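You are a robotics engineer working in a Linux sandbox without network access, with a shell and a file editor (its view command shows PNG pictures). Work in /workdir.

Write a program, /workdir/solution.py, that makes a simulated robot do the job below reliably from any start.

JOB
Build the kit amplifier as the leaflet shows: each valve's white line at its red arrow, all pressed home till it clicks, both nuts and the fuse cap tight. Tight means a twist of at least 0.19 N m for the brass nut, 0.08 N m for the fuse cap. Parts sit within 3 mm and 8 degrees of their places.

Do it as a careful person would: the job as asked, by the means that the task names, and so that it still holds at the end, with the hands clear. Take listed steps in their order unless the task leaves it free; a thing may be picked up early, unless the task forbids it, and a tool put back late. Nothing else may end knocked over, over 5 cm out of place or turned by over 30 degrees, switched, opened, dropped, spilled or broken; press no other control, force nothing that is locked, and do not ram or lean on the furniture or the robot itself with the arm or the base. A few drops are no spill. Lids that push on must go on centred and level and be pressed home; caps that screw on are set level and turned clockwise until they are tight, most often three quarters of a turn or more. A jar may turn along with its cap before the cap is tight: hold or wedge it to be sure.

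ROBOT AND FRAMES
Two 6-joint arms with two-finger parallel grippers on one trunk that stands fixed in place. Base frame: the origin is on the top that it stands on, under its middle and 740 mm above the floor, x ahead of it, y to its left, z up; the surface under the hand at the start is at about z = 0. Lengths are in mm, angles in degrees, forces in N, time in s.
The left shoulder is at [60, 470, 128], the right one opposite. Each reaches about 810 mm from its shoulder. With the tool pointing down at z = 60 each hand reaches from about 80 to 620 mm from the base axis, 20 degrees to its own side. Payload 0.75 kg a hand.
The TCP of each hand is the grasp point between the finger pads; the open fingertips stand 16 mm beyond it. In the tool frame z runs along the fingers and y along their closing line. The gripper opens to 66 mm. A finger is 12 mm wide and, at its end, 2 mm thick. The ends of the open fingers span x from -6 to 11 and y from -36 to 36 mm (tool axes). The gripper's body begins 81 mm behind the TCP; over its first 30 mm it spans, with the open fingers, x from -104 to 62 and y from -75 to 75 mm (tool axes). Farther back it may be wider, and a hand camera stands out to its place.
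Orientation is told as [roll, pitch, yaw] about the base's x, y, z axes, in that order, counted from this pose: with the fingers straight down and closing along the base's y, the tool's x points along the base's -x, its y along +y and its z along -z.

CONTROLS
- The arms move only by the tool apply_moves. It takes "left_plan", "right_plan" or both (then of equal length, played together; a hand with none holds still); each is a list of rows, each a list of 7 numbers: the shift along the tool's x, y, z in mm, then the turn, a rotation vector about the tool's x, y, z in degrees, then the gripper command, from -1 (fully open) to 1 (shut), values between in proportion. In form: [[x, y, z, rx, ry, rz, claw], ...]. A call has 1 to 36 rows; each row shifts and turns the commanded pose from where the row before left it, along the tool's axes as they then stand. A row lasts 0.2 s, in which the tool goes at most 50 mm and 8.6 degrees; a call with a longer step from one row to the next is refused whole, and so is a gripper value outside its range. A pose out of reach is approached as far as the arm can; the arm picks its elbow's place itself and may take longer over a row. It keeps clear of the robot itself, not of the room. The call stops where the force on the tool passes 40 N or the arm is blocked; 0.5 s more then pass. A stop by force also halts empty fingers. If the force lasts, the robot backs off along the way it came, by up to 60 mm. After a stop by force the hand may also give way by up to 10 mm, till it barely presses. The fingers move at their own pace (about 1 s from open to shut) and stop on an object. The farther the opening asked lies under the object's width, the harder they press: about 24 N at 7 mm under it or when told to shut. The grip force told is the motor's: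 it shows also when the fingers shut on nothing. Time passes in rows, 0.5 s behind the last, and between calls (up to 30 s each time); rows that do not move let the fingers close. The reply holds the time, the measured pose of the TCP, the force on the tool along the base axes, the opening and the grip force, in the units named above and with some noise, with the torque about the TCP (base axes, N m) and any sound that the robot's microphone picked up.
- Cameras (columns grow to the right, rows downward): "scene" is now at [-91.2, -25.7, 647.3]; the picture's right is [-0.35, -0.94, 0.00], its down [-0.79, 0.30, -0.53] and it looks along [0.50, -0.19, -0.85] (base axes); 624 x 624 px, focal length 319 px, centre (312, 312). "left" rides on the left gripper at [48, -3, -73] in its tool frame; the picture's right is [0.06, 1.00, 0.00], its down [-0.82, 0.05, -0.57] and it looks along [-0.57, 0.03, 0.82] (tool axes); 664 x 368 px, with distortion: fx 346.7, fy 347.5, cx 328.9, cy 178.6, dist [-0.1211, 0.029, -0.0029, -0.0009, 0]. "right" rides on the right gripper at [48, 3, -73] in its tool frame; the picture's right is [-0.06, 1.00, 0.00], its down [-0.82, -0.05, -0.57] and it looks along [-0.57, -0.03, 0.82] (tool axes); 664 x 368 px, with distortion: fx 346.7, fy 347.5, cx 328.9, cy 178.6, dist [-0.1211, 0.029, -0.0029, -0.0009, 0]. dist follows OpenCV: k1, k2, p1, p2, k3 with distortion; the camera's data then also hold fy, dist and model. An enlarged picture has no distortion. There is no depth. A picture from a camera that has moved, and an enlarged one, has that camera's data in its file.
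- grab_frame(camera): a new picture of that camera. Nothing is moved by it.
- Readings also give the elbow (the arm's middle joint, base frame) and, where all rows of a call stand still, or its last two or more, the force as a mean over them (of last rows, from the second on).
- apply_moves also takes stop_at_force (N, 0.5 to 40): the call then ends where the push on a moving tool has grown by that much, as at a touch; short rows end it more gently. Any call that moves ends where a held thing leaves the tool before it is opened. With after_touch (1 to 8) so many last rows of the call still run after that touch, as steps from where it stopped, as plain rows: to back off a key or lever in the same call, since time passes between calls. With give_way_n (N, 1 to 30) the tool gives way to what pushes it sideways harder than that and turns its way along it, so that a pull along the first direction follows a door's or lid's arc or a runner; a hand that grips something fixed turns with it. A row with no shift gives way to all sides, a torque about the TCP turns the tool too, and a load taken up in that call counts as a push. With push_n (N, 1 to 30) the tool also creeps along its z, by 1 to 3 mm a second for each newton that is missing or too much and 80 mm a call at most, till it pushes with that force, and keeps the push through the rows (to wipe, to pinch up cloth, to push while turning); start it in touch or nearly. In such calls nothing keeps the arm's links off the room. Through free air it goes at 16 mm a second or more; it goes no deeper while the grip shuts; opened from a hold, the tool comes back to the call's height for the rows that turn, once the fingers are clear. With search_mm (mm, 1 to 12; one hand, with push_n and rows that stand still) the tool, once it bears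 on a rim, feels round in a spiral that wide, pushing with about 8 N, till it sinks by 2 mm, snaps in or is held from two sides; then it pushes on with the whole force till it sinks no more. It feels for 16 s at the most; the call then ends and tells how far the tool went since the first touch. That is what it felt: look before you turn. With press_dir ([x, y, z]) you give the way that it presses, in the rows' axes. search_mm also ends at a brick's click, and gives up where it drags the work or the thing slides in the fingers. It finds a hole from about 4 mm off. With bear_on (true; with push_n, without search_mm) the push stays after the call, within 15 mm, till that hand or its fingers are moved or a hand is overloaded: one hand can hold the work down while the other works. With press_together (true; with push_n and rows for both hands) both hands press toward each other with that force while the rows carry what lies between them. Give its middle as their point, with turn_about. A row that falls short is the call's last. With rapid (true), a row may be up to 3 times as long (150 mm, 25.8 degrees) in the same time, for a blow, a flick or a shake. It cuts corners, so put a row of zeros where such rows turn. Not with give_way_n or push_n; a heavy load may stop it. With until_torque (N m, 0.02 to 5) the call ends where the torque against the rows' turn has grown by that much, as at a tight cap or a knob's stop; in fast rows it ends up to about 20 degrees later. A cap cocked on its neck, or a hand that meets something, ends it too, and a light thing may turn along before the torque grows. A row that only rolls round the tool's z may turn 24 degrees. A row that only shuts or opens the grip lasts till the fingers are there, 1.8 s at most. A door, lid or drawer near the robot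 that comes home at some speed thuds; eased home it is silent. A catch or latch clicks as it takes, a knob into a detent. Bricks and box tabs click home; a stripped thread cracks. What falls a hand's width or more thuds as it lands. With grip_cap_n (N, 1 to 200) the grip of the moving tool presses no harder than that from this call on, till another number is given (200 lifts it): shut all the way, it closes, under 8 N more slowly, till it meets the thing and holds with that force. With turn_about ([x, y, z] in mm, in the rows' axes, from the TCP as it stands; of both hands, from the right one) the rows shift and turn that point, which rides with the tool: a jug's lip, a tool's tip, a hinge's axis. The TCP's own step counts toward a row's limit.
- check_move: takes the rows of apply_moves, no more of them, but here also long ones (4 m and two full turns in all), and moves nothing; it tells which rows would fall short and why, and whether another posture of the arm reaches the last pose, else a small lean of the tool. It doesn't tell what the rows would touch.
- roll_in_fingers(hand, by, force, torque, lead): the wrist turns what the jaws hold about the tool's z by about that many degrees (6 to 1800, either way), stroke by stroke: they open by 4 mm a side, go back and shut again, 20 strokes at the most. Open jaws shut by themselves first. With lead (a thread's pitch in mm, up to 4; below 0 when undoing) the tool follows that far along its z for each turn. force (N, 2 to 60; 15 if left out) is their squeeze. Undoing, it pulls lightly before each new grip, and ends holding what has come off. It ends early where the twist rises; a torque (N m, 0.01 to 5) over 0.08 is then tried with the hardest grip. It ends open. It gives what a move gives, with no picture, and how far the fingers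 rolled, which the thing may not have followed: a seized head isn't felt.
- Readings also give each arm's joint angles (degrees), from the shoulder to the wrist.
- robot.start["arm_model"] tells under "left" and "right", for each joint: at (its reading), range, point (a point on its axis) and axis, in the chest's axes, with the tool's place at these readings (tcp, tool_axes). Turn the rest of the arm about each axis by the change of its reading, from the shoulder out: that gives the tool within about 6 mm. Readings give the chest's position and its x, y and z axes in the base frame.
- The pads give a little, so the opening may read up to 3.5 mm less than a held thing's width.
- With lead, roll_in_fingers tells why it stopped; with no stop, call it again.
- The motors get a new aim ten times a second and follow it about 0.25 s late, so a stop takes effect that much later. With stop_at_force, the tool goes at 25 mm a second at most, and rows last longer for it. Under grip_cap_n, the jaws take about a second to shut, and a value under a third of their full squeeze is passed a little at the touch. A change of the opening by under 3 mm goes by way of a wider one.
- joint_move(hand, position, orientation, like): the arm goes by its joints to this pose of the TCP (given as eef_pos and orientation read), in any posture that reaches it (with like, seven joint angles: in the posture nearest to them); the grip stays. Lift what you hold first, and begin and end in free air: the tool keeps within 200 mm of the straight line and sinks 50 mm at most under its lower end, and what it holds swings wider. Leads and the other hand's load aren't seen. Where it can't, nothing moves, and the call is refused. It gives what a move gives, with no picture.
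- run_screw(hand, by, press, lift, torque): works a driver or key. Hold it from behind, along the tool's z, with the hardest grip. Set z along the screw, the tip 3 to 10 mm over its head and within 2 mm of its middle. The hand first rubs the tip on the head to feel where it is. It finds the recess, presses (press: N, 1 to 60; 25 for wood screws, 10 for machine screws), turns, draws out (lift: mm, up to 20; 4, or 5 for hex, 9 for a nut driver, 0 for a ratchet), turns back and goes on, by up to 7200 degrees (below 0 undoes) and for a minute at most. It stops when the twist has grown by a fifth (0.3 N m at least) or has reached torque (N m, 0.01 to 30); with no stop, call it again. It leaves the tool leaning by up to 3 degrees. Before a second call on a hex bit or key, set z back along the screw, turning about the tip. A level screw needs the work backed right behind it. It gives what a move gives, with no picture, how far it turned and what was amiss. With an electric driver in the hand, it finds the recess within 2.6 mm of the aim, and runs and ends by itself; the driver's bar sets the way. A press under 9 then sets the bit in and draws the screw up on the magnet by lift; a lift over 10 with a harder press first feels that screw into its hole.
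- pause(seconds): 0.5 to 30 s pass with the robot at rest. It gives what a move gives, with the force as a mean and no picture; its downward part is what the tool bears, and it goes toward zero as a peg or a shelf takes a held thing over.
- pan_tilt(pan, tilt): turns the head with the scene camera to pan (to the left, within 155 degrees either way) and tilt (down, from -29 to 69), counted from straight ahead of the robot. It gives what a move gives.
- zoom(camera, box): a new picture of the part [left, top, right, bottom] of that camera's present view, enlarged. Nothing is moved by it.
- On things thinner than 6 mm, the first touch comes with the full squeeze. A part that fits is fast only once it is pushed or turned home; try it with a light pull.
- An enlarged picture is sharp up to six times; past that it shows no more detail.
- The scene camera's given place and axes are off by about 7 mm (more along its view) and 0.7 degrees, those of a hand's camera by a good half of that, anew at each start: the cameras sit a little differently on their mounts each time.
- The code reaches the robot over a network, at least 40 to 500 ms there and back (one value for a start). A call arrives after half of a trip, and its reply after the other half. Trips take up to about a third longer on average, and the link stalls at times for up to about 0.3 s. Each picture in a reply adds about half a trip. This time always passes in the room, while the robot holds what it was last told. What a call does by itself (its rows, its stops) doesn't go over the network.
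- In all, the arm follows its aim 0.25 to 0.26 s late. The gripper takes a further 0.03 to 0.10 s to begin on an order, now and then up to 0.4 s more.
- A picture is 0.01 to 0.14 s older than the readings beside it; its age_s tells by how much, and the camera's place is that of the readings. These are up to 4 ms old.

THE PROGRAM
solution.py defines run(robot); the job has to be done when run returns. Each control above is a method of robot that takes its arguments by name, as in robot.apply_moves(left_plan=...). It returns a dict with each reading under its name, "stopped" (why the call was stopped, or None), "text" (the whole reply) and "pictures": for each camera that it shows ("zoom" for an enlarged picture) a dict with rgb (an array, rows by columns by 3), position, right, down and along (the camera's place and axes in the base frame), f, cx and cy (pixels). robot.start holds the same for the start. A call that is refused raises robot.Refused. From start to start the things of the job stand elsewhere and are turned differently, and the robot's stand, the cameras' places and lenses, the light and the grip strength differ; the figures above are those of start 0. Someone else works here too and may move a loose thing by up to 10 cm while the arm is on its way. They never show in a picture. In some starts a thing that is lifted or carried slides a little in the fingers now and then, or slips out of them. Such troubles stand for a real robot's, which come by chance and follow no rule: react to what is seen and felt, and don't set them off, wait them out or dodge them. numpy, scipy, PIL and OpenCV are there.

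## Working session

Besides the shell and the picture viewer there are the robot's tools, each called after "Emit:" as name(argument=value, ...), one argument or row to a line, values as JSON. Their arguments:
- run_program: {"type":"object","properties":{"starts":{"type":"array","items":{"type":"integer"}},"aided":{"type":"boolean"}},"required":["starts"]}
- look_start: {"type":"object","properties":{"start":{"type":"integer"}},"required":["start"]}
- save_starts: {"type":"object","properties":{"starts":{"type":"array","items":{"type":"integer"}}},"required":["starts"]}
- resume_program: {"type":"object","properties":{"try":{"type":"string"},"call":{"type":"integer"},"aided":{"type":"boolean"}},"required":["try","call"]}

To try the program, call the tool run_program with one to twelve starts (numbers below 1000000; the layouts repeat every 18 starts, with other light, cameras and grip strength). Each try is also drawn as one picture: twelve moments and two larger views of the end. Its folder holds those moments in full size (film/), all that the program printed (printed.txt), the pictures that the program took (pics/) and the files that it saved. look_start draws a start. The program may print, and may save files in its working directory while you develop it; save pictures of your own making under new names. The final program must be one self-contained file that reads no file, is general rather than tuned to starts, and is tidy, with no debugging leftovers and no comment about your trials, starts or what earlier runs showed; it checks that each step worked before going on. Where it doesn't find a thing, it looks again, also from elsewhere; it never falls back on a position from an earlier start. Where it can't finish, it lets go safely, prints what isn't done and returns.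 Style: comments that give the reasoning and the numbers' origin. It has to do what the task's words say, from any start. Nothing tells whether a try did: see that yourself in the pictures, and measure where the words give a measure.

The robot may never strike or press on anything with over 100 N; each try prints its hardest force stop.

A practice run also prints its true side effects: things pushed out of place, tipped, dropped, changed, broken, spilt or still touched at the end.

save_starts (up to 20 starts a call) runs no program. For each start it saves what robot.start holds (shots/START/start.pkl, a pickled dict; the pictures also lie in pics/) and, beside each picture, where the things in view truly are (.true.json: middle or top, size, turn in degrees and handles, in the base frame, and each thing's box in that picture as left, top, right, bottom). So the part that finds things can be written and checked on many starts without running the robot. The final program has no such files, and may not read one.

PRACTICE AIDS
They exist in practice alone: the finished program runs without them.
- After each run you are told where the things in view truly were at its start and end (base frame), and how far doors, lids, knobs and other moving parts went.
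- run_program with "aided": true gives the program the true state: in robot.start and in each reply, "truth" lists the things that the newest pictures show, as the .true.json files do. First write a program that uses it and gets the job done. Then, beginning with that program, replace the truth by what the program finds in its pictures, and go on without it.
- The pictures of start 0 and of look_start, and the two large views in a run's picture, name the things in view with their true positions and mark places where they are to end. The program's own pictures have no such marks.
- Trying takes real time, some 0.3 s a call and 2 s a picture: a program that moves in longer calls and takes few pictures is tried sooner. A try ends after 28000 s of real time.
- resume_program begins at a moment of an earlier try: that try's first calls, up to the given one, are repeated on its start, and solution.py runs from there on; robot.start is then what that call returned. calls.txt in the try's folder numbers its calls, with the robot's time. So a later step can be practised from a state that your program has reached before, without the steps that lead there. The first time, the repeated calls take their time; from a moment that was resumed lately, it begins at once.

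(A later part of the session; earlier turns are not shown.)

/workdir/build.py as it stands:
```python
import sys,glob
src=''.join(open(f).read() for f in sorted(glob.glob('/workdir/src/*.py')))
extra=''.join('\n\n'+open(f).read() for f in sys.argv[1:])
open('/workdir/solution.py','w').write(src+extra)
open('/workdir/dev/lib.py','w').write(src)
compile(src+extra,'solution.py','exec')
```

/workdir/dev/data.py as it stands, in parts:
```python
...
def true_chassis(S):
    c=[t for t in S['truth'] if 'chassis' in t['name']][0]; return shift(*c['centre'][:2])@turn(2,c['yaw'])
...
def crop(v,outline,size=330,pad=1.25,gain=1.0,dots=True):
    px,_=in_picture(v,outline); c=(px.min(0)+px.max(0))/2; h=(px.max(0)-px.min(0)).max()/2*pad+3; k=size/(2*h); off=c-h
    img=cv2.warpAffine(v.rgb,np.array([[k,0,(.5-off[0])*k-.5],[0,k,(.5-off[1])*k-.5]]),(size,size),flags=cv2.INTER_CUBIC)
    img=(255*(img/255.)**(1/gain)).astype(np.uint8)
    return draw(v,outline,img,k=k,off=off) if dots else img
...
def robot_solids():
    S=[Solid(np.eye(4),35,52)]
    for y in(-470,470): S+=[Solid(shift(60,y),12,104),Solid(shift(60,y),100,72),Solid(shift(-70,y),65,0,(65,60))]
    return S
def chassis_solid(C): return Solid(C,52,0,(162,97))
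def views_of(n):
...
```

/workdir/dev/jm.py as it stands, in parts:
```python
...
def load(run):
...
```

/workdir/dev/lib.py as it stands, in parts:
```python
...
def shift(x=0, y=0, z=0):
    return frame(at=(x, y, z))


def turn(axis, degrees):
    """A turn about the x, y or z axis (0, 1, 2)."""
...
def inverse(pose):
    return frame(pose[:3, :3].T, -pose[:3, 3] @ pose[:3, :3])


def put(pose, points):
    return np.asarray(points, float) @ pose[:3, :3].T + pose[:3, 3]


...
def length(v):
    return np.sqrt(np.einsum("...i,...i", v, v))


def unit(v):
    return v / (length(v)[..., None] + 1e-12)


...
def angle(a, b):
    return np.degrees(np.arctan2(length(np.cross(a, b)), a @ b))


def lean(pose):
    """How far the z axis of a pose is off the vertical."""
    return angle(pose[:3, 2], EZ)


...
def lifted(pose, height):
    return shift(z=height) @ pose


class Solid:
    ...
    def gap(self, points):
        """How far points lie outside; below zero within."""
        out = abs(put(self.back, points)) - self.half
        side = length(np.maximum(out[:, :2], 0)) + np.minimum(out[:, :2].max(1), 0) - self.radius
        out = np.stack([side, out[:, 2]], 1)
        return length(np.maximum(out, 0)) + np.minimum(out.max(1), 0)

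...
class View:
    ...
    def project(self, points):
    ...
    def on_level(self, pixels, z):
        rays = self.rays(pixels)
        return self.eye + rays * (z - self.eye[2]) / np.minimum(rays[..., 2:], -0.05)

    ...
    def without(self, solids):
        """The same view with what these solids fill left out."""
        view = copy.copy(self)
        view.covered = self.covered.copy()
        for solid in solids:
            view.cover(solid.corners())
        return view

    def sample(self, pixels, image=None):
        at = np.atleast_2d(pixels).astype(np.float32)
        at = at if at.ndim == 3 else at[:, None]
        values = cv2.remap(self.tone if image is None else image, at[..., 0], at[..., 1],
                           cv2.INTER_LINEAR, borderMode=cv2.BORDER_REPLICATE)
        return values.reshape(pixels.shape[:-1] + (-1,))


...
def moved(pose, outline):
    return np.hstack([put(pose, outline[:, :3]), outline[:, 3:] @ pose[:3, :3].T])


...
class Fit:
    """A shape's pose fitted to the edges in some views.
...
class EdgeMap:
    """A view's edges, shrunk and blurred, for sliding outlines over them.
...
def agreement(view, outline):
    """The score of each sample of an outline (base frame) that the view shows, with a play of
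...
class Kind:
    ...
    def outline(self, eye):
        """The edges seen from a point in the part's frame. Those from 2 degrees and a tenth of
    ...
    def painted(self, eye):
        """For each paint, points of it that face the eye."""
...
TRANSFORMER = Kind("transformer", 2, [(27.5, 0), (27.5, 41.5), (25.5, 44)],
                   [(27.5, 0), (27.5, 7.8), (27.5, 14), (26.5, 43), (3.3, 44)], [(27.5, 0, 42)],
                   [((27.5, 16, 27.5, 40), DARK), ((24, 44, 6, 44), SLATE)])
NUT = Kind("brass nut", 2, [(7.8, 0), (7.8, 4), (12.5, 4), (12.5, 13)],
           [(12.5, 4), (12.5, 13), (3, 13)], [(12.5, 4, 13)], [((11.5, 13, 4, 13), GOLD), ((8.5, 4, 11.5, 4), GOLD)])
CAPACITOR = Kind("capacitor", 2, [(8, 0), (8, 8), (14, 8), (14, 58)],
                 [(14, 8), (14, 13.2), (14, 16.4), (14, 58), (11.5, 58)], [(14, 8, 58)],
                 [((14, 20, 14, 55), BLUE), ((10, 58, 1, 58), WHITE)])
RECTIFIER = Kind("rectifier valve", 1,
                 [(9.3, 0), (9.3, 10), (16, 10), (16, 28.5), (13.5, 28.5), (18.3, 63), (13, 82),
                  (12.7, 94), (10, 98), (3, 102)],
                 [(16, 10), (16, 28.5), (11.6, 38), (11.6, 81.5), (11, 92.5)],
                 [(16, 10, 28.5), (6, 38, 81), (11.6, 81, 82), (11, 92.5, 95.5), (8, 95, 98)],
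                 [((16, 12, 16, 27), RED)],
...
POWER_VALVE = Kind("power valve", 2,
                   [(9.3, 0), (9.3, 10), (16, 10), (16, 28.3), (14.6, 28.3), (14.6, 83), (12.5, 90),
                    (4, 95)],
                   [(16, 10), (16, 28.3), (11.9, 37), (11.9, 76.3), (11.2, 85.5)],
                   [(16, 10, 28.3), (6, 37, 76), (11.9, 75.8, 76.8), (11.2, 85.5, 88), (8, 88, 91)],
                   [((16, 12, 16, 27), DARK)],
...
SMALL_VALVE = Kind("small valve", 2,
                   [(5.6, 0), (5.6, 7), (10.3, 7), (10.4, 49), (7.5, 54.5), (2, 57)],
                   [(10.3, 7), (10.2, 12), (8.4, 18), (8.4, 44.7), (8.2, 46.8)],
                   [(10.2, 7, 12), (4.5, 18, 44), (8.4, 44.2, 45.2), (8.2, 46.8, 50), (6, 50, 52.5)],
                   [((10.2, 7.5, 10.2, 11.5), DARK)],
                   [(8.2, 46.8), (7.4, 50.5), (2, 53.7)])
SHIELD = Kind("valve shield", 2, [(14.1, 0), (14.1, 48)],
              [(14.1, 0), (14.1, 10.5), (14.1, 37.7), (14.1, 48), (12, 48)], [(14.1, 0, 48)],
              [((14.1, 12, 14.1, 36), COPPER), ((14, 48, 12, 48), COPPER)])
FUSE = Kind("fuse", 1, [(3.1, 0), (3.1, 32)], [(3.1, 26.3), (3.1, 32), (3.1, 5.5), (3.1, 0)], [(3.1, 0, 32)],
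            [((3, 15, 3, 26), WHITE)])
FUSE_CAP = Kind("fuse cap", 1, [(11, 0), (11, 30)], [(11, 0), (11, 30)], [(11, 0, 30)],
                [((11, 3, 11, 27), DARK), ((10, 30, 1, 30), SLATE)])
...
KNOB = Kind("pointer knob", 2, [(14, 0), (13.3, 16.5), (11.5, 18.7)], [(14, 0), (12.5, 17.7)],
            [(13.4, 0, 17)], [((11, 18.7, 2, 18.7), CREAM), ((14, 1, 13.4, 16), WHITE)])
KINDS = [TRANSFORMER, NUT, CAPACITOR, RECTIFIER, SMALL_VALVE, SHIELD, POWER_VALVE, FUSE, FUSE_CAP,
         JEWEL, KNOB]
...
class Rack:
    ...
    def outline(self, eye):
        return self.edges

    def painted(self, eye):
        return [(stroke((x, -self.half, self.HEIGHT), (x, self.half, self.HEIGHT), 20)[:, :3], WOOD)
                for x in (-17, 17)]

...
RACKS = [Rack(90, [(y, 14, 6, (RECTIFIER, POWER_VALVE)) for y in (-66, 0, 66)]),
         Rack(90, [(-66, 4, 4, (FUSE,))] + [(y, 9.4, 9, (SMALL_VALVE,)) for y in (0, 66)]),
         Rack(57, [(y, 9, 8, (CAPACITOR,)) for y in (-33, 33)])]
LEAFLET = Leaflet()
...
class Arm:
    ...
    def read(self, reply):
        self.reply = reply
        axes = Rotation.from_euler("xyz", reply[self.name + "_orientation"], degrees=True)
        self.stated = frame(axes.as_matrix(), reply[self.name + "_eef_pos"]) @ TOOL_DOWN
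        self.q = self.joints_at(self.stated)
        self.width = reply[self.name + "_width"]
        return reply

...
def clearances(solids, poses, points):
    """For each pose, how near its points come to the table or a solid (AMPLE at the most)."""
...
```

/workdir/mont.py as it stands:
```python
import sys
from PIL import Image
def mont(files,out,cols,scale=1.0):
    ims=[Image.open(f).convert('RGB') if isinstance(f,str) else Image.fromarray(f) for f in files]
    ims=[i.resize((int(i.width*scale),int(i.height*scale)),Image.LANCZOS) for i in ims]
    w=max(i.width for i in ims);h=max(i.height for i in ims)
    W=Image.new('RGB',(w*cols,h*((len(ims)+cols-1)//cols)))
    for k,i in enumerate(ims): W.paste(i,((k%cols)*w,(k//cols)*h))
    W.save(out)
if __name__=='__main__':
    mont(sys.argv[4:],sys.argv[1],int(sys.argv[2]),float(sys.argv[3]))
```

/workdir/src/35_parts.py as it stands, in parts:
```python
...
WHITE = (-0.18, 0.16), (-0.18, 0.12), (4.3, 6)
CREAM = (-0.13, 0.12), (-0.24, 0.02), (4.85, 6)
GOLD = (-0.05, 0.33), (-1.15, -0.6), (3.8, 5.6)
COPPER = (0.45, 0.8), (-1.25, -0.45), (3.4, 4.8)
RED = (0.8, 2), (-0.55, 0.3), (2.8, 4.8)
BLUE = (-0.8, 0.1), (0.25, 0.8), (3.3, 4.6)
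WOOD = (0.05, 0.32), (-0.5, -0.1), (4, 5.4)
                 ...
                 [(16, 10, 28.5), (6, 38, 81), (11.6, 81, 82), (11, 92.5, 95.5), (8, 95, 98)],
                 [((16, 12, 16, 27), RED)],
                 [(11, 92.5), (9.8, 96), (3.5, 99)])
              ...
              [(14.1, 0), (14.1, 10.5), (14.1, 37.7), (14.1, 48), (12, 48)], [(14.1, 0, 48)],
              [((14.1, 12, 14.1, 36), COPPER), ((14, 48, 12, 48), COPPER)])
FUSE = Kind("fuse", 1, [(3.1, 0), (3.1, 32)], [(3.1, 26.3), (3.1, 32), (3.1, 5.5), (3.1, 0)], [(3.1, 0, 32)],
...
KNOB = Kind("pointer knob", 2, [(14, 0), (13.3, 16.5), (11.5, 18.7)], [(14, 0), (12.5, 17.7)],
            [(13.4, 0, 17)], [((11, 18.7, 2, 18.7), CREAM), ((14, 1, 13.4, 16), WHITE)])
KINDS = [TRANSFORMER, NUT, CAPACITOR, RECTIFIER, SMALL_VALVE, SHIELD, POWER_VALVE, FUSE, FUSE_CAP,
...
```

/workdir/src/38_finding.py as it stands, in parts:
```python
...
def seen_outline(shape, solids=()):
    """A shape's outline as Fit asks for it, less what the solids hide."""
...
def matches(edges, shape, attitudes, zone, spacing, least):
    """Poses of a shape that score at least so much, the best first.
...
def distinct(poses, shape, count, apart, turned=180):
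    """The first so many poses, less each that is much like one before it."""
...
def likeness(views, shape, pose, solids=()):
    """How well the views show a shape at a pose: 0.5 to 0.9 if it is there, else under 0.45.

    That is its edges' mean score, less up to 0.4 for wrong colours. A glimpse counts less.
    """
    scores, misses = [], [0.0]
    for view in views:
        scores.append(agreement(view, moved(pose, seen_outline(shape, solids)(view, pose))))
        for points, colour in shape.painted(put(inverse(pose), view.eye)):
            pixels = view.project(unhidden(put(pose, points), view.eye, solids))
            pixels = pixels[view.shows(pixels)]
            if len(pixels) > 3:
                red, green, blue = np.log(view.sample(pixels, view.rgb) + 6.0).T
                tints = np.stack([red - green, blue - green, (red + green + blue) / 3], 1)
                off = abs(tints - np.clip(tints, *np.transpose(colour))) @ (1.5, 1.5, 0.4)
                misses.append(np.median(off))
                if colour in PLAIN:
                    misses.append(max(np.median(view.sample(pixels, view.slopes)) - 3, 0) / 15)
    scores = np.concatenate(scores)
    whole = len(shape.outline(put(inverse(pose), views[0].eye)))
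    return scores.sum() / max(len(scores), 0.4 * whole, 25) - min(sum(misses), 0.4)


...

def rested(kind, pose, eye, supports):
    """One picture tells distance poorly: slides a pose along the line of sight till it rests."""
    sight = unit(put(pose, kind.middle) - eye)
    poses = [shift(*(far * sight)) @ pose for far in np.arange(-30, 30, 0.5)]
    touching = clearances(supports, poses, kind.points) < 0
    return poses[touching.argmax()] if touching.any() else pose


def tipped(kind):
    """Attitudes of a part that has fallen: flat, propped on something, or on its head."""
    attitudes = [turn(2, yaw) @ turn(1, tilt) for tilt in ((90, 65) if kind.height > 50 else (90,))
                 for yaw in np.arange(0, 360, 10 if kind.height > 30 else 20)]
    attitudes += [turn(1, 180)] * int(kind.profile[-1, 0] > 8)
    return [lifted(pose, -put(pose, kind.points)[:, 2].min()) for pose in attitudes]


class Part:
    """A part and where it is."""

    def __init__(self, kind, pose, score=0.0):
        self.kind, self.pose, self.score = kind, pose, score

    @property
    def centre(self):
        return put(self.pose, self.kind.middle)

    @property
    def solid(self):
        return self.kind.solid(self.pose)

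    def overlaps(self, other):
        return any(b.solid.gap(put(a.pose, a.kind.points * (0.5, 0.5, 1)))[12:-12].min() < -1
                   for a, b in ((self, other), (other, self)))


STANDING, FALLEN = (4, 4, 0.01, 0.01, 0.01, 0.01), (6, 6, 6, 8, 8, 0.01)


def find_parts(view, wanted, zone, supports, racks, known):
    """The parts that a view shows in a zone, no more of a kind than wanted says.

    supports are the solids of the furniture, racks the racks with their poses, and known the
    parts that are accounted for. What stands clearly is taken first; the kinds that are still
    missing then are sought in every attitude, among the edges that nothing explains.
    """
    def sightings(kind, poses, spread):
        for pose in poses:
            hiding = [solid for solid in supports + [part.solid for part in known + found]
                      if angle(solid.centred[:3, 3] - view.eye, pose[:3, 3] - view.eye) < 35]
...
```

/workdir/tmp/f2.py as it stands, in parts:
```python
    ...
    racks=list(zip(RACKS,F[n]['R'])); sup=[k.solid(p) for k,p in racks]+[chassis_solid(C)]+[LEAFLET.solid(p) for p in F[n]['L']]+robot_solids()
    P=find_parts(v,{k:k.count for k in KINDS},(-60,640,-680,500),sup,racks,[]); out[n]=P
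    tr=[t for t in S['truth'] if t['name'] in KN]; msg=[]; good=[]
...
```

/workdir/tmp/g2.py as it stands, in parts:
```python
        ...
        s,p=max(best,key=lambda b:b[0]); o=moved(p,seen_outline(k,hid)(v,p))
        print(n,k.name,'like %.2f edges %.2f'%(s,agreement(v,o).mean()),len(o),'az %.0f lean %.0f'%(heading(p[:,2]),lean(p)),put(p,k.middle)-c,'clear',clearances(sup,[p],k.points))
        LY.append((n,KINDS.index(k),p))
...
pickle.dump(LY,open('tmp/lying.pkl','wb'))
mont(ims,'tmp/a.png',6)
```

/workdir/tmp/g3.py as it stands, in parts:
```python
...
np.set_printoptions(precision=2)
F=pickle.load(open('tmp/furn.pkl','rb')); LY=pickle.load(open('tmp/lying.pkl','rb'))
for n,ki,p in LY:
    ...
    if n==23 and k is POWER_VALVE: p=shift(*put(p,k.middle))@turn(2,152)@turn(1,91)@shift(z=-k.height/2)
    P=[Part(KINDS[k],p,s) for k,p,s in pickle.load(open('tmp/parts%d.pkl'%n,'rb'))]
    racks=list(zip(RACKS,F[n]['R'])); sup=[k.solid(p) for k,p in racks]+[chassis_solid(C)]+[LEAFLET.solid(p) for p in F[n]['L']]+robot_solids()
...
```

```bash
cd /workdir; cat /tmp/bash_jobs.1000/d92a990aec57/stdout | tail -6; cat dev/e3.py; grep -h -A3 "stand" runs/009_start*/printed.txt | grep "truth stood" | cut -c1-150; grep -h RELAY runs/009_start*/printed.txt | cut -c1-60 | head -40
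```

```text
23 small valve 1.76 [30]/200 8.9s | [5]/200 14.7s | [3]/200 14.1s | [0]/200 19.6s
23 power valve 1.76 [0]/200 9.6s | [0]/200 15.6s | [0]/200 11.5s | [0]/200 16.9s
24 small valve 1.74 [7]/200 7.7s | [1]/200 12.8s | [0]/200 13.3s | [2]/200 19.3s
25 small valve 1.75 [6]/200 6.5s | [0]/200 12.8s | [0]/200 13.3s | [0]/200 19.7s
26 capacitor 1.78 [4]/200 7.7s | [3]/200 16.7s | [2]/200 18.7s | [1]/200 28.7s
29 small valve 1.74 [2]/200 7.3s | [2]/200 14.7s | [2]/200 14.0s | [0]/200 21.7s
def experiment(b):
    rb=b.robot; b.setup()
    b.look('scene',tag='overview'); f=b.overview.focal[0]; w=int(.48*f)
    for j in (-1,0):
        for i in (-2,-1,0,1):
            p=rb.zoom(camera='scene',box=[312+i*w,322+j*w,312+(i+1)*w,322+(j+1)*w])['pictures']['zoom']
            b.pics.append(dict(p=p,cam='scene',pose=b.cal.camera(View(p,'scene')),tag='tile',truth=rb.truth,chassis=b.cal.chassis(),tool={k:(a.pose,a.width) for k,a in b.arms.items()},q={k:a.q for k,a in b.arms.items()}))
    for pan in (70,-70,0):
        rb.pan_tilt(pan=pan,tilt=60); b.look('scene',tag='pan')
    seen={}
    for p in b.pics:
        for t in p['truth']: seen[t['name'],tuple(t['centre'])]=t
    for t in seen.values():
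        if t['tilt']>5 and ('valve' in t['name'] or 'capac' in t['name']) or t['name']=='fuse':
            c=np.array(t['centre']); a=min(b.arms.values(),key=lambda a:length(a.shoulder-c)); az=heading(c-a.shoulder); b.note=t
            for dy in ((0,90) if t['name']!='fuse' else (0,)):
                for pitch in (0,-10,-20,-30):
                    T=shift(c[0],c[1],0)@turn(2,az)@turn(1,pitch)@turn(2,dy)@shift(-30,0,150)@TOOL_DOWN
                    if a.solve(T) is not None: break
                else: continue
                U=lifted(T,40); b.go(a,*([U] if dy==0 and a.solve(U) is not None else []),T); b.look(a.name,tag='lying')
            if t['name']!='fuse': b.note=t; b.park(a); b.look('scene',c,60,tag='lyingzoom')
   truth stood [2.52 5.54 0.  ] yaw 0.0 tilt 0 [0.0, 44.0] [52.0, 52.0, 44.0] {}
   truth stood [-4.  -4.   0.5] yaw 0.0 tilt 0 [0.0, 13.0] [24.0, 24.0, 13.0] {}
   truth stood [-2.87 -2.96  0.  ] yaw 0.0 tilt 0 [0.0, 58.0] [28.0, 28.0, 58.0] {}
   truth stood [-1.6   3.23  0.  ] yaw 0.0 tilt 0 [0.0, 58.0] [28.0, 28.0, 58.0] {}
   truth stood [-4.24 -1.41  0.  ] yaw 15.0 tilt 0 [0.0, 44.0] [52.0, 52.0, 44.0] {}
   truth stood [1.  1.  0.5] yaw 0.0 tilt 0 [0.0, 13.0] [24.0, 24.0, 13.0] {}
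   truth stood [-1.93  0.52  0.  ] yaw 0.0 tilt 0 [0.0, 58.0] [28.0, 28.0, 58.0] {}
   truth stood [ 5.54 -2.52  0.5 ] yaw 1.0 tilt 0 [0.0, 95.0] [32.0, 32.0, 95.0] {}
   truth stood [-4.  6.  6.] yaw -5.0 tilt 15 [-3.0, 59.0] [52.0, 52.0, 44.0] {}
   truth stood [-1.22 -0.71  0.5 ] yaw -1.0 tilt 0 [0.0, 13.0] [24.0, 24.0, 13.0] {}
   truth stood [ 0.71 -1.22  0.  ] yaw 0.0 tilt 0 [0.0, 58.0] [28.0, 28.0, 58.0] {}
   truth stood [1.37 0.37 0.  ] yaw 0.0 tilt 0 [0.0, 58.0] [28.0, 28.0, 58.0] {}
RELAY output transformer left 16.5 [130.  -0.   0.]
RELAY brass nut left 13.2 [130.   0.   0.]
RELAY plug-in capacitor left 20.0 [130.   0.   0.]
RELAY plug-in capacitor left -6.1 [130.   0.   0.]
RELAY valve shield left -99.0 [130.   0.   0.]
    print('RELAY',name,fro.name,round(r,1),T[:3,3]); G=pick(
RELAY fuse cap left -99.0 [130.   0.   0.]
    print('RELAY',name,fro.name,round(r,1),T[:3,3]); G=pick(
RELAY pointer knob left 11.2 [130.   0.   0.]
RELAY output transformer left 18.0 [130.   0.   0.]
RELAY brass nut left 13.2 [130. -40.   0.]
RELAY plug-in capacitor left 20.0 [130.   0.   0.]
RELAY power valve right 20.0 [130.  -0.   0.]
RELAY power valve left -99.0 [130.   0.   0.]
    print('RELAY',name,fro.name,round(r,1),T[:3,3]); G=pick(
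RELAY output transformer left 15.2 [130.  -0.   0.]
RELAY brass nut left 13.2 [130.   0.   0.]
RELAY plug-in capacitor left 20.0 [130.   0.   0.]
RELAY plug-in capacitor left 20.0 [130.   0.   0.]
RELAY rectifier valve left -99.0 [130.  -0.   0.]
    print('RELAY',name,fro.name,round(r,1),T[:3,3]); G=pick(
RELAY fuse cap left -99.0 [130.   0.   0.]
    print('RELAY',name,fro.name,round(r,1),T[:3,3]); G=pick(
RELAY pointer knob left 15.7 [130.   0.   0.]
RELAY brass nut left -5.2 [130.   0.   0.]
    print('RELAY',name,fro.name,round(r,1),T[:3,3]); G=pick(
RELAY plug-in capacitor left -99.0 [130.   0.   0.]
    print('RELAY',name,fro.name,round(r,1),T[:3,3]); G=pick(
RELAY plug-in capacitor left -99.0 [130.   0.   0.]
    print('RELAY',name,fro.name,round(r,1),T[:3,3]); G=pick(
RELAY fuse cap left -99.0 [130.   0.   0.]
    print('RELAY',name,fro.name,round(r,1),T[:3,3]); G=pick(
RELAY pointer knob left 15.7 [130.   0.   0.]
    print('RELAY',name,fro.name,round(r,1),T[:3,3]); G=pick(
```

```bash
cd /workdir; grep -h -B1 -A1 "roll" runs/009_start9/printed.txt runs/009_start10/printed.txt | cut -c1-330 | head -60
```

```text
   truth in [-0.83 -0.07  5.53] yaw -1.9 tilt 0 [100.0, 113.0] [24.0, 24.0, 13.0] {}
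   [124 roll_in_fingers] fingers rolled: 185.0 | strokes: 5 | stopped: the arm has no room for the strokes
   roll t 292.5 [  -1.46    0.68    7.07   -0.43   -1.07 -150.58] F [2.7, -4.3, 0.3] [0.0, -0.08, 0.1] w 25.2 19.5
   truth rolled [-0.83 -0.07  5.53] yaw 172.1 tilt 0 [100.0, 113.0] [24.0, 24.0, 13.0] {}
   [126 roll_in_fingers] fingers rolled: 3.0 | strokes: 3 | stopped: the arm has no room for the strokes
   roll t 325.0 [  -0.96    1.66    3.24    0.61   -1.03 -170.48] F [0.0, 0.4, -0.2] [-0.19, 0.07, 0.04] w 23.4 18.3
   truth rolled [-0.83 -0.07  5.53] yaw 174.1 tilt 0 [100.0, 113.0] [24.0, 24.0, 13.0] {}
   [128 roll_in_fingers] fingers rolled: 78.0 | strokes: 3
   roll t 390.1 [   1.11    3.48   -5.13    2.05   -0.67 -170.63] F [-2.24, 3.32, 0.17] [-0.06, -0.01, 0.08] w 65.9 0.1
   truth rolled [-0.83 -0.07  5.53] yaw 174.1 tilt 0 [100.0, 113.0] [24.0, 24.0, 13.0] {}
   open t 393.1 [  -0.51    2.74   -4.02    1.97   -1.12 -170.82] F [1.36, -1.48, -0.04] [0.06, 0.1, 0.02] w 55.9 33.2
--
   truth in [ 3.44 13.52  8.6 ] yaw -12.6 tilt 8 [101.0, 117.0] [24.0, 24.0, 13.0] {}
   [135 roll_in_fingers] fingers rolled: 150.0 | strokes: 2 | stopped: the grip shut on nothing
   roll t 257.7 [  -0.78   -4.74   -1.37    0.      1.75 -172.98] F [-0.77, 1.17, 0.34] [0.07, 0.06, 0.05] w 5.4 19.6
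   truth rolled [  2.21 -21.93   0.61] yaw 121.4 tilt 0 [94.0, 107.0] [24.0, 24.0, 13.0] {}
   [137 roll_in_fingers] fingers rolled: 15.0 | strokes: 3 | stopped: the arm has no room for the strokes
   roll t 299.5 [   1.05   -2.52   -2.09    1.56    1.93 -109.19] F [3.37, -5.93, 0.09] [0.0, 0.05, -0.04] w 5.2 32.7
   truth rolled [  9.95 -41.33 -43.39] yaw -85.6 tilt 180 [50.0, 63.0] [24.0, 24.0, 13.0] {}
   [139 roll_in_fingers] fingers rolled: 53.0 | strokes: 4 | stopped: the arm has no room for the strokes
   roll t 326.7 [  -1.13   -5.31   -0.89   -1.25    1.65 -178.23] F [1.0, 0.1, 0.2] [-0.28, 0.18, 0.06] w 5.2 20.4
   truth rolled [  9.95 -41.33 -43.39] yaw -85.6 tilt 180 [50.0, 63.0] [24.0, 24.0, 13.0] {}
   open t 329.2 [  -0.96   -4.08    2.21   -1.36    1.84 -178.21] F [-3.6, 5.93, -3.45] [-0.09, -0.03, -0.02] w 36.5 0.1
--
   truth in [0.2  1.57 5.59] yaw -0.6 tilt 0 [100.0, 113.0] [24.0, 24.0, 13.0] {}
   [182 roll_in_fingers] fingers rolled: 251.0 | strokes: 5
   roll t 482.9 [   0.48    2.57   -0.23    1.66    1.73 -112.41] F [2.7, 2.39, 0.69] [-0.04, -0.07, 0.08] w 65.6 0.0
   truth rolled [0.2  1.57 5.59] yaw 112.4 tilt 0 [99.0, 112.0] [24.0, 24.0, 13.0] {}
   [184 roll_in_fingers] fingers rolled: 360.0 | strokes: 6
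   roll t 550.0 [   2.74    0.48   -0.6     2.65    1.31 -144.47] F [0.62, 0.28, 1.83] [-0.05, 0.05, -0.03] w 65.9 0.0
   truth rolled [0.2  1.57 4.59] yaw 78.4 tilt 0 [98.0, 111.0] [24.0, 24.0, 13.0] {}
   [186 roll_in_fingers] fingers rolled: 360.0 | strokes: 6
   roll t 603.8 [   2.3     1.82   -1.88    2.17    2.04 -148.08] F [2.24, 1.66, 0.58] [-0.03, 0.09, 0.03] w 56.8 0.0
   truth rolled [0.2  1.57 3.59] yaw 61.4 tilt 0 [97.0, 110.0] [24.0, 24.0, 13.0] {}
   open t 606.1 [   2.47    1.79   -1.77    2.21    1.91 -148.08] F [-1.51, -0.8, -0.76] [-0.03, 0.04, -0.05] w 35.7 0.0
```

```bash
cd /workdir; kill -- -$(cat /tmp/bash_jobs.1000/d92a990aec57/pid) 2>/dev/null; python3 - <<'E'
s=open('src/38_finding.py').read()
a=s.index('def tipped(kind):')
s=s[:a]+'''def tipped(kind):
    """Attitudes of a part that has fallen: flat, propped on something, or on its head."""
    attitudes = [turn(2, yaw) @ turn(1, tilt) for tilt in ((90, 65) if kind.height > 50 else (90,))
                 for yaw in np.arange(0, 360, 10 if kind.height > 30 else 20)]
    if kind in (TRANSFORMER, NUT, CAPACITOR, FUSE_CAP, KNOB):
        attitudes.append(turn(1, 180))
    return [lifted(pose, -put(pose, kind.points)[:, 2].min()) for pose in attitudes]


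class Part:
    """A part, where it is, and whether its line or pointer is known to follow that pose."""

    def __init__(self, kind, pose, score=0.0):
        self.kind, self.pose, self.score = kind, pose, score
        self.marked = False

    @property
    def centre(self):
        return put(self.pose, self.kind.middle)

    @property
    def solid(self):
        return self.kind.solid(self.pose)

    @property
    def upright(self):
        return lean(self.pose) < 12

    def overlaps(self, other):
        return any(b.solid.gap(put(a.pose, a.kind.points * (0.5, 0.5, 1)))[12:-12].min() < -1
                   for a, b in ((self, other), (other, self)))


# How far a rough match may be off, along and about the part's own axes.
STANDING, FALLEN = (4, 4, 0.01, 0.01, 0.01, 0.01), (6, 6, 6, 8, 8, 0.01)


def sighting(views, kind, pose, spread, solids):
    """A part fitted to the views from a rough pose, and scored."""
    eye = views[0].eye
    hiding = [solid for solid in solids if angle(solid.centred[:3, 3] - eye, pose[:3, 3] - eye) < 60
              and solid.gap(put(pose, [kind.middle]))[0] > 0]
    reaches = max(views[0].scale(pose[:3, 3]) / 1.7, 1) * np.array([4, 3, 2, 2])
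    pose = Fit(views, seen_outline(kind, hiding), pose, spread, reaches).pose
    return Part(kind, pose, likeness(views, kind, pose, hiding))


def find_parts(views, wanted, zone, supports, racks, known, level=0.0):
    """The parts that views show in a zone at a level, no more of a kind than wanted says.

    supports are the solids of the furniture, racks the racks with their poses, and known the
    parts that are accounted for. What stands clearly is taken first; the kinds that are still
    missing then are sought in every attitude, among the edges that nothing explains.
    """
    def standing(kind):
        poses = matches(edges, kind, [shift(z=level)], zone, spacing, 0.12)
        holes = [pose @ shift(0, y, z) for rack, pose in racks
                 for y, _, z, kinds in rack.holes if kind in kinds]
        parts = [sighting(views, kind, pose, STANDING, solids())
                 for pose in distinct(poses, kind, 10, 3)]
        return [part for part in parts if clearances(supports, [part.pose], kind.points) > -3] + [
            sighting(views, kind, pose, STANDING, solids()) for pose in holes
            if zone[0] < pose[0, 3] < zone[1] and zone[2] < pose[1, 3] < zone[3]]

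    def fallen(kind):
        poses = matches(edges, kind, [lifted(pose, level) for pose in tipped(kind)], zone,
                        2 * spacing, 0.05)
        for pose in distinct(poses, kind, 40, 6, 8):
            part = sighting(views, kind, pose, FALLEN, solids())
            if len(views) == 1:
                part.pose = rested(kind, part.pose, view.eye, supports)
            # Squat parts seldom fall over, and their few edges fit in many places.
            part.score -= 0.1 * (kind.height < 50)
            if clearances(supports, [part.pose], kind.points) > -4:
                yield part

    def take(parts, least):
        for part in sorted(parts, key=lambda part: -part.score):
            if (part.score > least and part.kind in missing()
                    and not any(part.overlaps(other) for other in known + found)):
                found.append(part)

    def missing():
        return [kind for kind in wanted if sum(part.kind is kind for part in found) < wanted[kind]]

    def solids():
        return supports + [part.solid for part in known + found]

    view, found = views[0], []
    ground = view.on_level(view.centre, level)
    scale, spacing = view.scale(ground), min(length(ground - view.eye) / 14, 45)
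    view = view.without([solid for solid in supports if solid.high[2] > level + 20])
    edges = EdgeMap(view, 1.1 * scale)
    take([part for kind in missing() for part in standing(kind)], 0.6)
    if missing():
        parts = [part for kind in missing() for part in standing(kind)]
        edges = EdgeMap(view.without([part.solid for part in known + found]), 1.5 * scale)
        take(parts + [part for kind in missing() for part in fallen(kind)], 0.42)
    return found
'''
open('src/38_finding.py','w').write(s)
E
python3 build.py; sed -i 's/P=find_parts(v,/P=find_parts([v],/' tmp/f2.py
(python3 tmp/f2.py 18 19 20 21 22 23 24 25 26 > tmp/o1 2>&1 &  python3 tmp/f2.py 27 28 29 30 31 32 33 34 35 > tmp/o2 2>&1; wait); cat tmp/o1 tmp/o2
```

```text
18 17 21s MISS small valve [ 358. -514.   19.] 63
19 17 23s MISS rectifier valve [ 479. -404.   18.] 87
20 17 46s fuse e[-0.5  0.5 -0. ] lean 0/0 0.59 | small valve e[-0.5 -0.6 -1.1] lean 89/90 0.55 | MISS rectifier valve [ 322. -277.   33.] 82
21 17 27s FALSE small valve [ 336.4 -192.3   33.5] 0.58 lean 91 | MISS small valve [ 356. -199.   10.] 90 | MISS pointer knob [448. 117.  10.] 0
22 17 21s pointer knob e[ 1.5  1.4 -0.6] lean 0/0 0.92 | MISS rectifier valve [ 440. -292.   18.] 87
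23 18 38s FALSE small valve [ 340.8 -326.9   33.3] 0.59 lean 64 | power valve e[-0.  -0.1  0.3] lean 90/91 0.56 | small valve e[ 0.1 -0.5  0.2] lean 89/90 0.52 | MISS small valve [ 358. -329.   19.] 63
24 18 22s fuse e[-0.5  0.6 -0. ] lean 0/0 0.59 | FALSE small valve [ 303.8 -373.2   32.7] 0.46 lean 65 | MISS small valve [ 308. -379.   19.] 63
25 18 29s FALSE small valve [ 350.7 -260.8   31.9] 0.55 lean 67 | MISS small valve [ 357. -267.   19.] 64
26 18 59s capacitor e[ 0.5  0.6 -0.6] lean 89/90 0.64 | small valve e[-0.1  0.6 -0.5] lean 0/0 0.58 | fuse e[-0.2  0.3 -0. ] lean 0/0 0.54 | valve shield e[ 0.6 -0.4 -0. ] lean 0/0 0.45
27 18 30s fuse e[-0.2  0.1 -0. ] lean 0/0 0.60 | brass nut e[-0.2  0.2 -0.5] lean 0/0 0.56 | valve shield e[ 0.4 -0.4 -0. ] lean 0/0 0.48
28 17 16s MISS valve shield [  89. -360.   24.] 0
29 18 25s FALSE fuse cap [ 266.3 -342.4   15. ] 0.66 lean 179 | FALSE small valve [ 343.3 -436.1   23.2] 0.59 lean 90 | small valve e[-0.1  0.4 -0.5] lean 0/0 0.56 | MISS small valve [ 349. -447.   10.] 90 | MISS fuse cap [ 135. -575.   15.] 0
30 18 44s power valve e[ 0.  -0.8 -0.2] lean 91/91 0.65 | power valve e[ 0.5 -1.2 -0.5] lean 0/0 0.58 | rectifier valve e[ 1.  -2.  -0.9] lean 87/87 0.47
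31 18 7s pointer knob e[ 1.9  1.3 -0.6] lean 0/0 0.91
32 18 8s 
33 17 63s fuse e[ 0.  -0.1  0. ] lean 0/0 0.59 | power valve e[ 1.  -1.4 -0.5] lean 0/0 0.58 | small valve e[ 0.6 -0.9 -1.1] lean 90/90 0.54 | FALSE pointer knob [ 515.2 -477.6    9.9] 0.52 lean 176 | MISS rectifier valve [ 481. -298.   18.] 87 | MISS pointer knob [161. 168.  10.] 0
34 18 18s 
35 18 37s FALSE fuse [ 415.6 -377.    18.7] 0.73 lean 90 | small valve e[0.  0.1 0.5] lean 0/0 0.59 | FALSE power valve [ 544.3 -371.2   27.5] 0.56 lean 66 | MISS power valve [ 493. -344.   48.] 0 | MISS fuse [ 310. -371.   20.] 0
```

```bash
cd /workdir; cat > tmp/g4.py <<'E'
import sys; sys.path[:0]=['dev','tmp']
from data import *
np.set_printoptions(precision=2)
F=pickle.load(open('tmp/furn.pkl','rb')); LY=pickle.load(open('tmp/lying.pkl','rb')); ims=[]
cases=[(19,RECTIFIER,None),(20,RECTIFIER,None),(18,SMALL_VALVE,None),(21,KNOB,(448,117)),(28,SHIELD,(89,-360)),(27,SHIELD,'low'),(26,SHIELD,'low'),(33,KNOB,(161,168)),(35,POWER_VALVE,(493,-344)),(35,FUSE,(310,-371,4)),(29,FUSE_CAP,'low'),(33,KNOB,'low')]
for n,k,at in cases:
    S,v,ov=views_of(n); C=S['chassis']; T=C@inverse(true_chassis(S))
    P=[Part(KINDS[k_],p,s) for k_,p,s in pickle.load(open('tmp/parts%d.pkl'%n,'rb'))]
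    racks=list(zip(RACKS,F[n]['R'])); sup=[k_.solid(p) for k_,p in racks]+[chassis_solid(C)]+[LEAFLET.solid(p) for p in F[n]['L']]+robot_solids()
    so=sup+[p.solid for p in P if p.upright and p.score>.6]
    if at is None: p=sighting([v],k,[p for m,ki,p in LY if m==n and KINDS[ki] is k][0],FALLEN,so)
    elif at=='low': p=min([p for p in P if p.kind is k],key=lambda p:p.score)
    else: p=sighting([v],k,T@shift(*at),STANDING,so)
    o=moved(p.pose,seen_outline(k,[s for s in so if s.gap([p.centre])>0])(v,p.pose))
    print(n,k.name,'%.2f edges %.2f'%(p.score,agreement(v,o).mean()),len(o),'clear',clearances(sup,[p.pose],k.points),clearances(sup,[rested(k,p.pose,v.eye,sup)],k.points),[q.kind.name for q in P if q.overlaps(p)])
    for pts,col in k.painted(put(inverse(p.pose),v.eye)):
        r,g,b=np.log(v.sample(v.project(put(p.pose,pts)),v.rgb)+6.).T; print('   ',len(r),np.median([r-g,b-g,(r+g+b)/3],1),col)
    o2=moved(p.pose,k.outline(put(inverse(p.pose),v.eye)))
    ims+=[crop(v,o2,250,1.5,1.2,False),crop(v,o2,250,1.5,1.2)]
mont(ims,'tmp/a.png',6)
E
python3 tmp/g4.py
```

```text
19 rectifier valve 0.40 edges 0.62 196 clear [0.24] [-0.09] []
    30 [ 0.65 -0.05  4.28] ((0.8, 2), (-0.55, 0.3), (2.8, 4.8))
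20 rectifier valve 0.23 edges 0.63 186 clear [1.21] [-0.34] []
    30 [ 0.48 -0.08  4.34] ((0.8, 2), (-0.55, 0.3), (2.8, 4.8))
18 small valve 0.50 edges 0.50 147 clear [-2.26] [-0.02] []
    30 [-0.05 -0.02  3.58] ((-0.35, 0.4), (-0.5, 0.3), (0, 4.2))
21 pointer knob 0.78 edges 0.78 89 clear [-0.06] [-0.06] []
    72 [-0.04 -0.1   4.97] ((-0.13, 0.12), (-0.24, 0.02), (4.85, 6))
    30 [-0.13  0.04  4.62] ((-0.18, 0.16), (-0.18, 0.12), (4.3, 6))
28 valve shield 0.90 edges 0.90 218 clear [-4.36] [-0.1] []
    27 [ 0.55 -0.91  4.08] ((0.45, 0.8), (-1.25, -0.45), (3.4, 4.8))
    72 [ 0.45 -0.63  4.52] ((0.45, 0.8), (-1.25, -0.45), (3.4, 4.8))
27 valve shield 0.48 edges 0.88 215 clear [-0.] [-0.] ['valve shield']
    30 [ 0.71 -0.93  3.57] ((0.45, 0.8), (-1.25, -0.45), (3.4, 4.8))
    72 [ 0.25 -0.18  4.84] ((0.45, 0.8), (-1.25, -0.45), (3.4, 4.8))
26 valve shield 0.45 edges 0.85 218 clear [-0.] [-0.] ['valve shield']
    21 [ 0.55 -0.63  4.12] ((0.45, 0.8), (-1.25, -0.45), (3.4, 4.8))
    72 [ 0.29 -0.22  5.18] ((0.45, 0.8), (-1.25, -0.45), (3.4, 4.8))
33 pointer knob 0.47 edges 0.87 122 clear [-0.09] [-0.09] []
    72 [ 0.01 -0.08  5.53] ((-0.13, 0.12), (-0.24, 0.02), (4.85, 6))
    27 [ 0.23 -0.37  4.4 ] ((-0.18, 0.16), (-0.18, 0.12), (4.3, 6))
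35 power valve 0.70 edges 0.70 79 clear [0.04] [-0.29] ['power valve']
    30 [-0.05 -0.01  4.02] ((-0.35, 0.4), (-0.5, 0.3), (0, 4.2))
35 fuse 0.60 edges 0.60 42 clear [-5.56] [-0.3] []
    30 [ 0.04 -0.1   4.54] ((-0.18, 0.16), (-0.18, 0.12), (4.3, 6))
29 fuse cap 0.66 edges 0.76 92 clear [-0.18] [-0.18] ['fuse cap']
    30 [-0.15  0.14  4.01] ((-0.35, 0.4), (-0.5, 0.3), (0, 4.2))Traceback (most recent call last):
  File "/workdir/tmp/g4.py", line 17, in <module>
    r,g,b=np.log(v.sample(v.project(put(p.pose,pts)),v.rgb)+6.).T; print('   ',len(r),np.median([r-g,b-g,(r+g+b)/3],1),col)
                 ~~~~~~~~^^^^^^^^^^^^^^^^^^^^^^^^^^^^^^^^^^
  File "/workdir/dev/lib.py", line 225, in sample
    values = cv2.remap(self.tone if image is None else image, at[..., 0], at[..., 1],
                       cv2.INTER_LINEAR, borderMode=cv2.BORDER_REPLICATE)
cv2.error: OpenCV(4.12.0) /io/opencv/modules/imgproc/src/imgwarp.cpp:1703: error: (-215:Assertion failed) !_map1.empty() in function 'remap'
```

View /workdir/tmp/a.png

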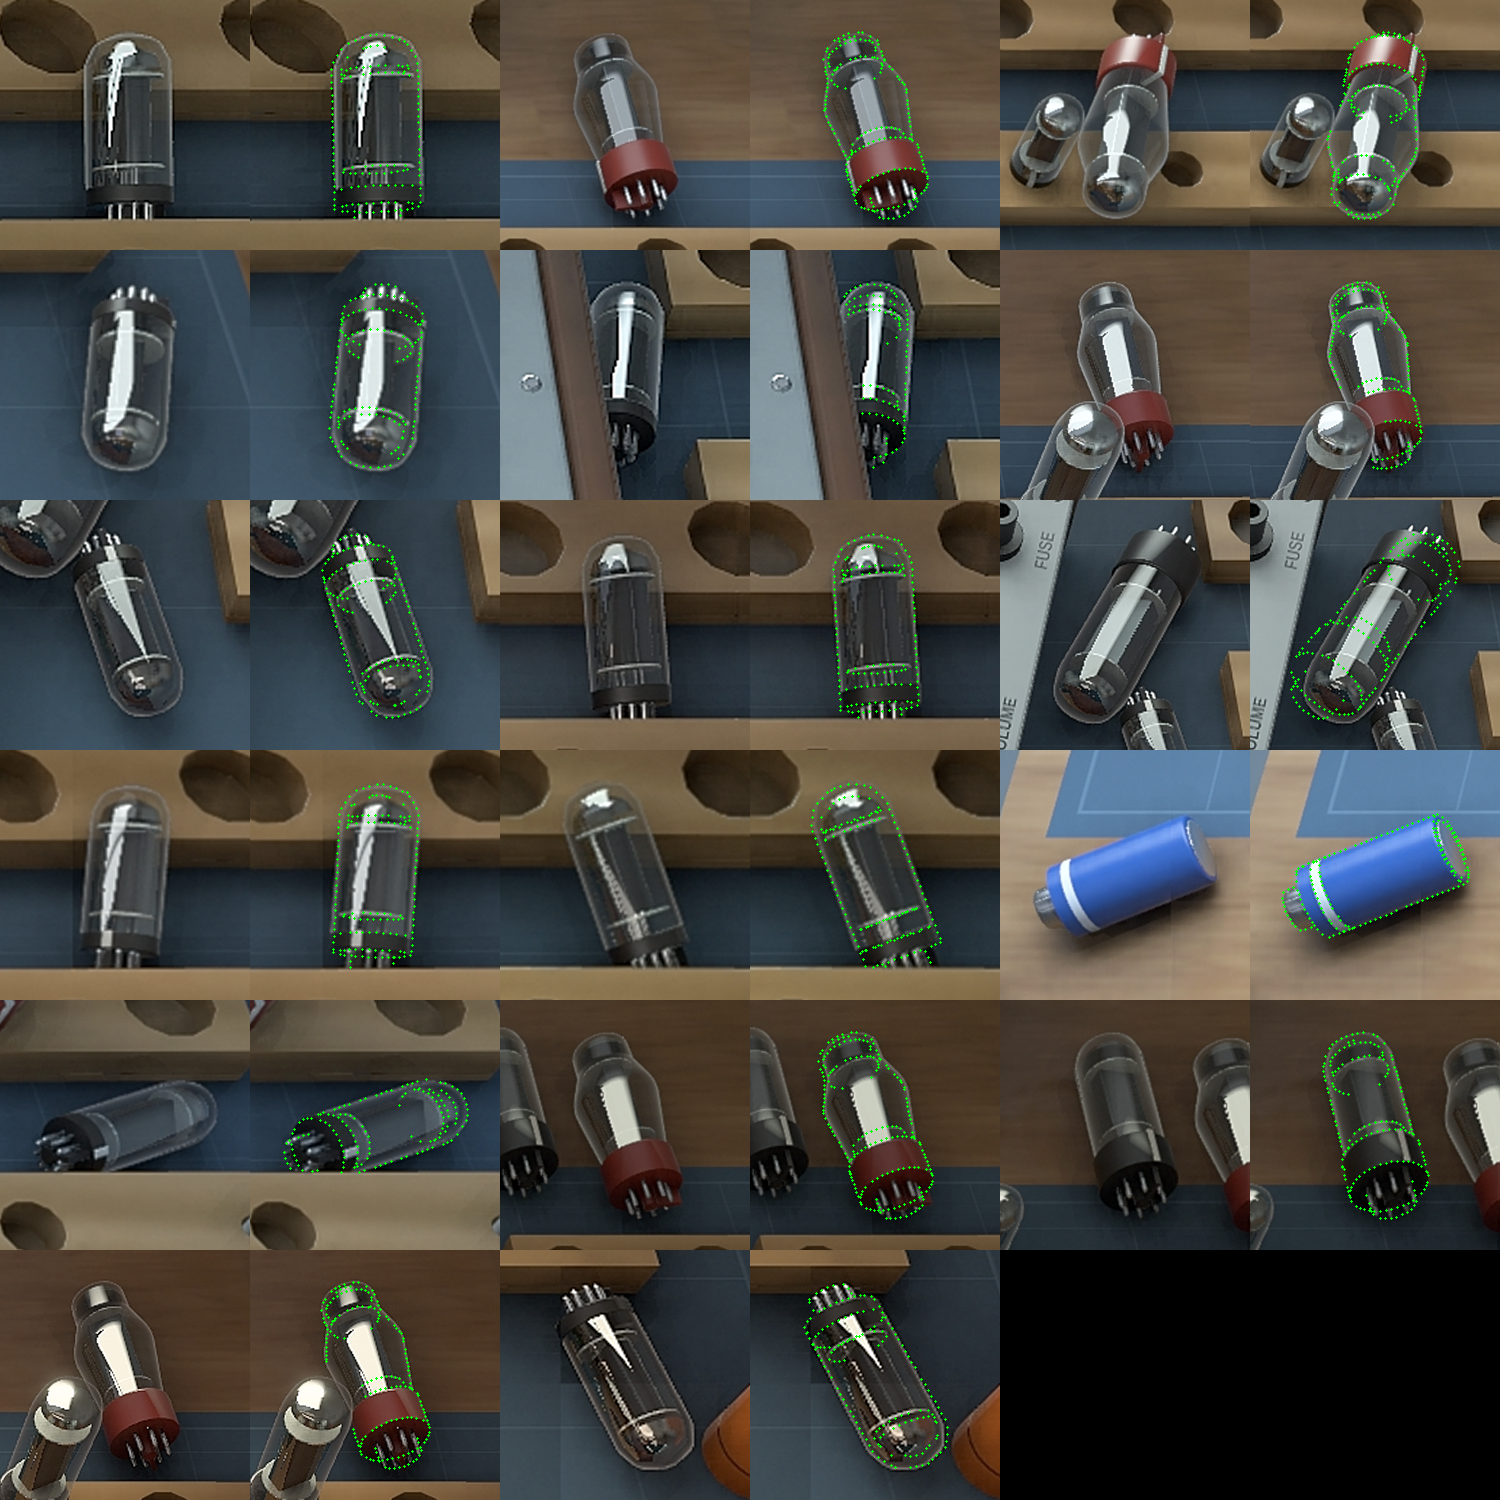

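```bash
cd /workdir; python3 - <<'E'
s=open('src/35_parts.py').read()
s=s.replace("RED = (0.8, 2), (-0.55, 0.3), (2.8, 4.8)","RED = (0.8, 2), (-0.55, 0.3), (2.8, 4.8)\nBRICK = (0.45, 2), (-0.4, 0.3), (2.8, 4.8)")
s=s.replace("[((16, 12, 16, 27), RED)]","[((16, 12, 16, 27), BRICK)]")
s=s.replace("[((14.1, 12, 14.1, 36), COPPER), ((14, 48, 12, 48), COPPER)]","[((14.1, 12, 14.1, 47), COPPER)]")
s=s.replace("[((11, 18.7, 2, 18.7), CREAM), ((14, 1, 13.4, 16), WHITE)]","[((11, 18.7, 2, 18.7), CREAM), ((14, 1, 13.4, 16), PALE)]")
s=s.replace("GOLD = (","PALE = (-0.18, 0.3), (-0.45, 0.12), (4.2, 6)\nGOLD = (",1)
open('src/35_parts.py','w').write(s)
s=open('src/38_finding.py').read()
s=s.replace("misses.append(np.median(off))","misses.append(np.percentile(off, 40))")
a=s.index('def rested'); b=s.index('def tipped')
s=s[:a]+'''def rested(kind, pose, eye, supports):
    """One picture tells distance poorly: slides a pose along the line of sight till it lies as
    low as it can without sinking into anything."""
    sight = unit(put(pose, kind.middle) - eye)
    poses = np.array([shift(*(far * sight)) @ pose for far in np.arange(-30, 30, 0.5)])
    sunk = np.maximum(-clearances(supports, poses, kind.points), 0)
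    return poses[(poses[:, 2, 3] + 3 * sunk).argmin()]


'''+s[b:]
s=s.replace("part.score -= 0.1 * (kind.height < 50)","part.score -= 0.35 if kind is FUSE else 0.25 if kind.height < 50 else 0")
s=s.replace('''        parts = [part for kind in missing() for part in standing(kind)]
        edges = EdgeMap(view.without([part.solid for part in known + found]), 1.5 * scale)
        take(parts + [part for kind in missing() for part in fallen(kind)], 0.42)
''','''        edges = EdgeMap(view.without([part.solid for part in known + found]), 1.5 * scale)
        take([part for kind in missing() for part in (*standing(kind), *fallen(kind))], 0.42)
''')
s=s.replace("clearances(supports, [part.pose], kind.points) > -3] + [","clearances(supports, [part.pose], kind.points) > -6] + [")
open('src/38_finding.py','w').write(s)
E
python3 build.py; sed -i 's/12,104)/12,99)/' dev/data.py
(python3 tmp/f2.py 18 19 20 21 22 23 24 25 26 > tmp/o1 2>&1 &  python3 tmp/f2.py 27 28 29 30 31 32 33 34 35 > tmp/o2 2>&1; wait); cat tmp/o1 tmp/o2
```

```text
18 17 23s MISS small valve [ 358. -514.   19.] 63
19 18 24s rectifier valve e[-1.4 -0.9 -0.8] lean 89/87 0.59
20 17 52s fuse e[-0.5  0.5 -0. ] lean 0/0 0.59 | small valve e[-0.7 -0.4 -0.7] lean 89/90 0.55 | MISS rectifier valve [ 322. -277.   33.] 82
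21 18 24s small valve e[ 0.9 -0.7  0.3] lean 91/90 0.58
22 18 19s pointer knob e[ 1.5  1.4 -0.6] lean 0/0 0.92 | rectifier valve e[-1.5 -0.3 -0.5] lean 89/87 0.54
23 18 44s small valve e[ 0.6 -0.8 -0.8] lean 64/63 0.59 | power valve e[-0.  -0.1  0.3] lean 90/91 0.56 | small valve e[ 0.1 -0.5  0.2] lean 89/90 0.52
24 18 40s fuse e[-0.5  0.6 -0. ] lean 0/0 0.59 | small valve e[ 0.8  0.6 -0.6] lean 65/63 0.46
25 18 46s small valve e[ 0.7 -1.1 -0.9] lean 67/64 0.55
26 18 43s capacitor e[ 0.4  0.4 -0.2] lean 89/90 0.65 | small valve e[-0.3  0.5 -0.5] lean 0/0 0.58 | fuse e[-0.2  0.3 -0. ] lean 0/0 0.54
27 18 14s brass nut e[-0.3  0.2 -0.5] lean 0/0 0.56
28 18 7s 
29 18 27s small valve e[1.8 0.  0.1] lean 90/90 0.59 | small valve e[-0.   0.4 -0.5] lean 0/0 0.59 | FALSE fuse cap [ 266.  -342.1   15.4] 0.51 lean 179 | MISS fuse cap [ 135. -575.   15.] 0
30 18 46s power valve e[-0.3 -0.6  0.1] lean 91/91 0.65 | rectifier valve e[ 0.7 -1.8 -0.6] lean 87/87 0.60 | power valve e[ 0.3 -1.2 -0.5] lean 0/0 0.58
31 18 8s pointer knob e[ 1.9  1.3 -0.6] lean 0/0 0.91
32 18 8s 
33 17 51s fuse e[ 0.  -0.1  0. ] lean 0/0 0.60 | small valve e[ 0.4 -0.7 -0.8] lean 90/90 0.54 | MISS rectifier valve [ 481. -298.   18.] 87
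34 18 29s 
35 18 60s power valve e[ 2.3 -0.6 -0.5] lean 0/0 0.66 | small valve e[-0.   0.   0.5] lean 0/0 0.59 | fuse e[ 0.3 -0.7  0. ] lean 0/0 0.59
```

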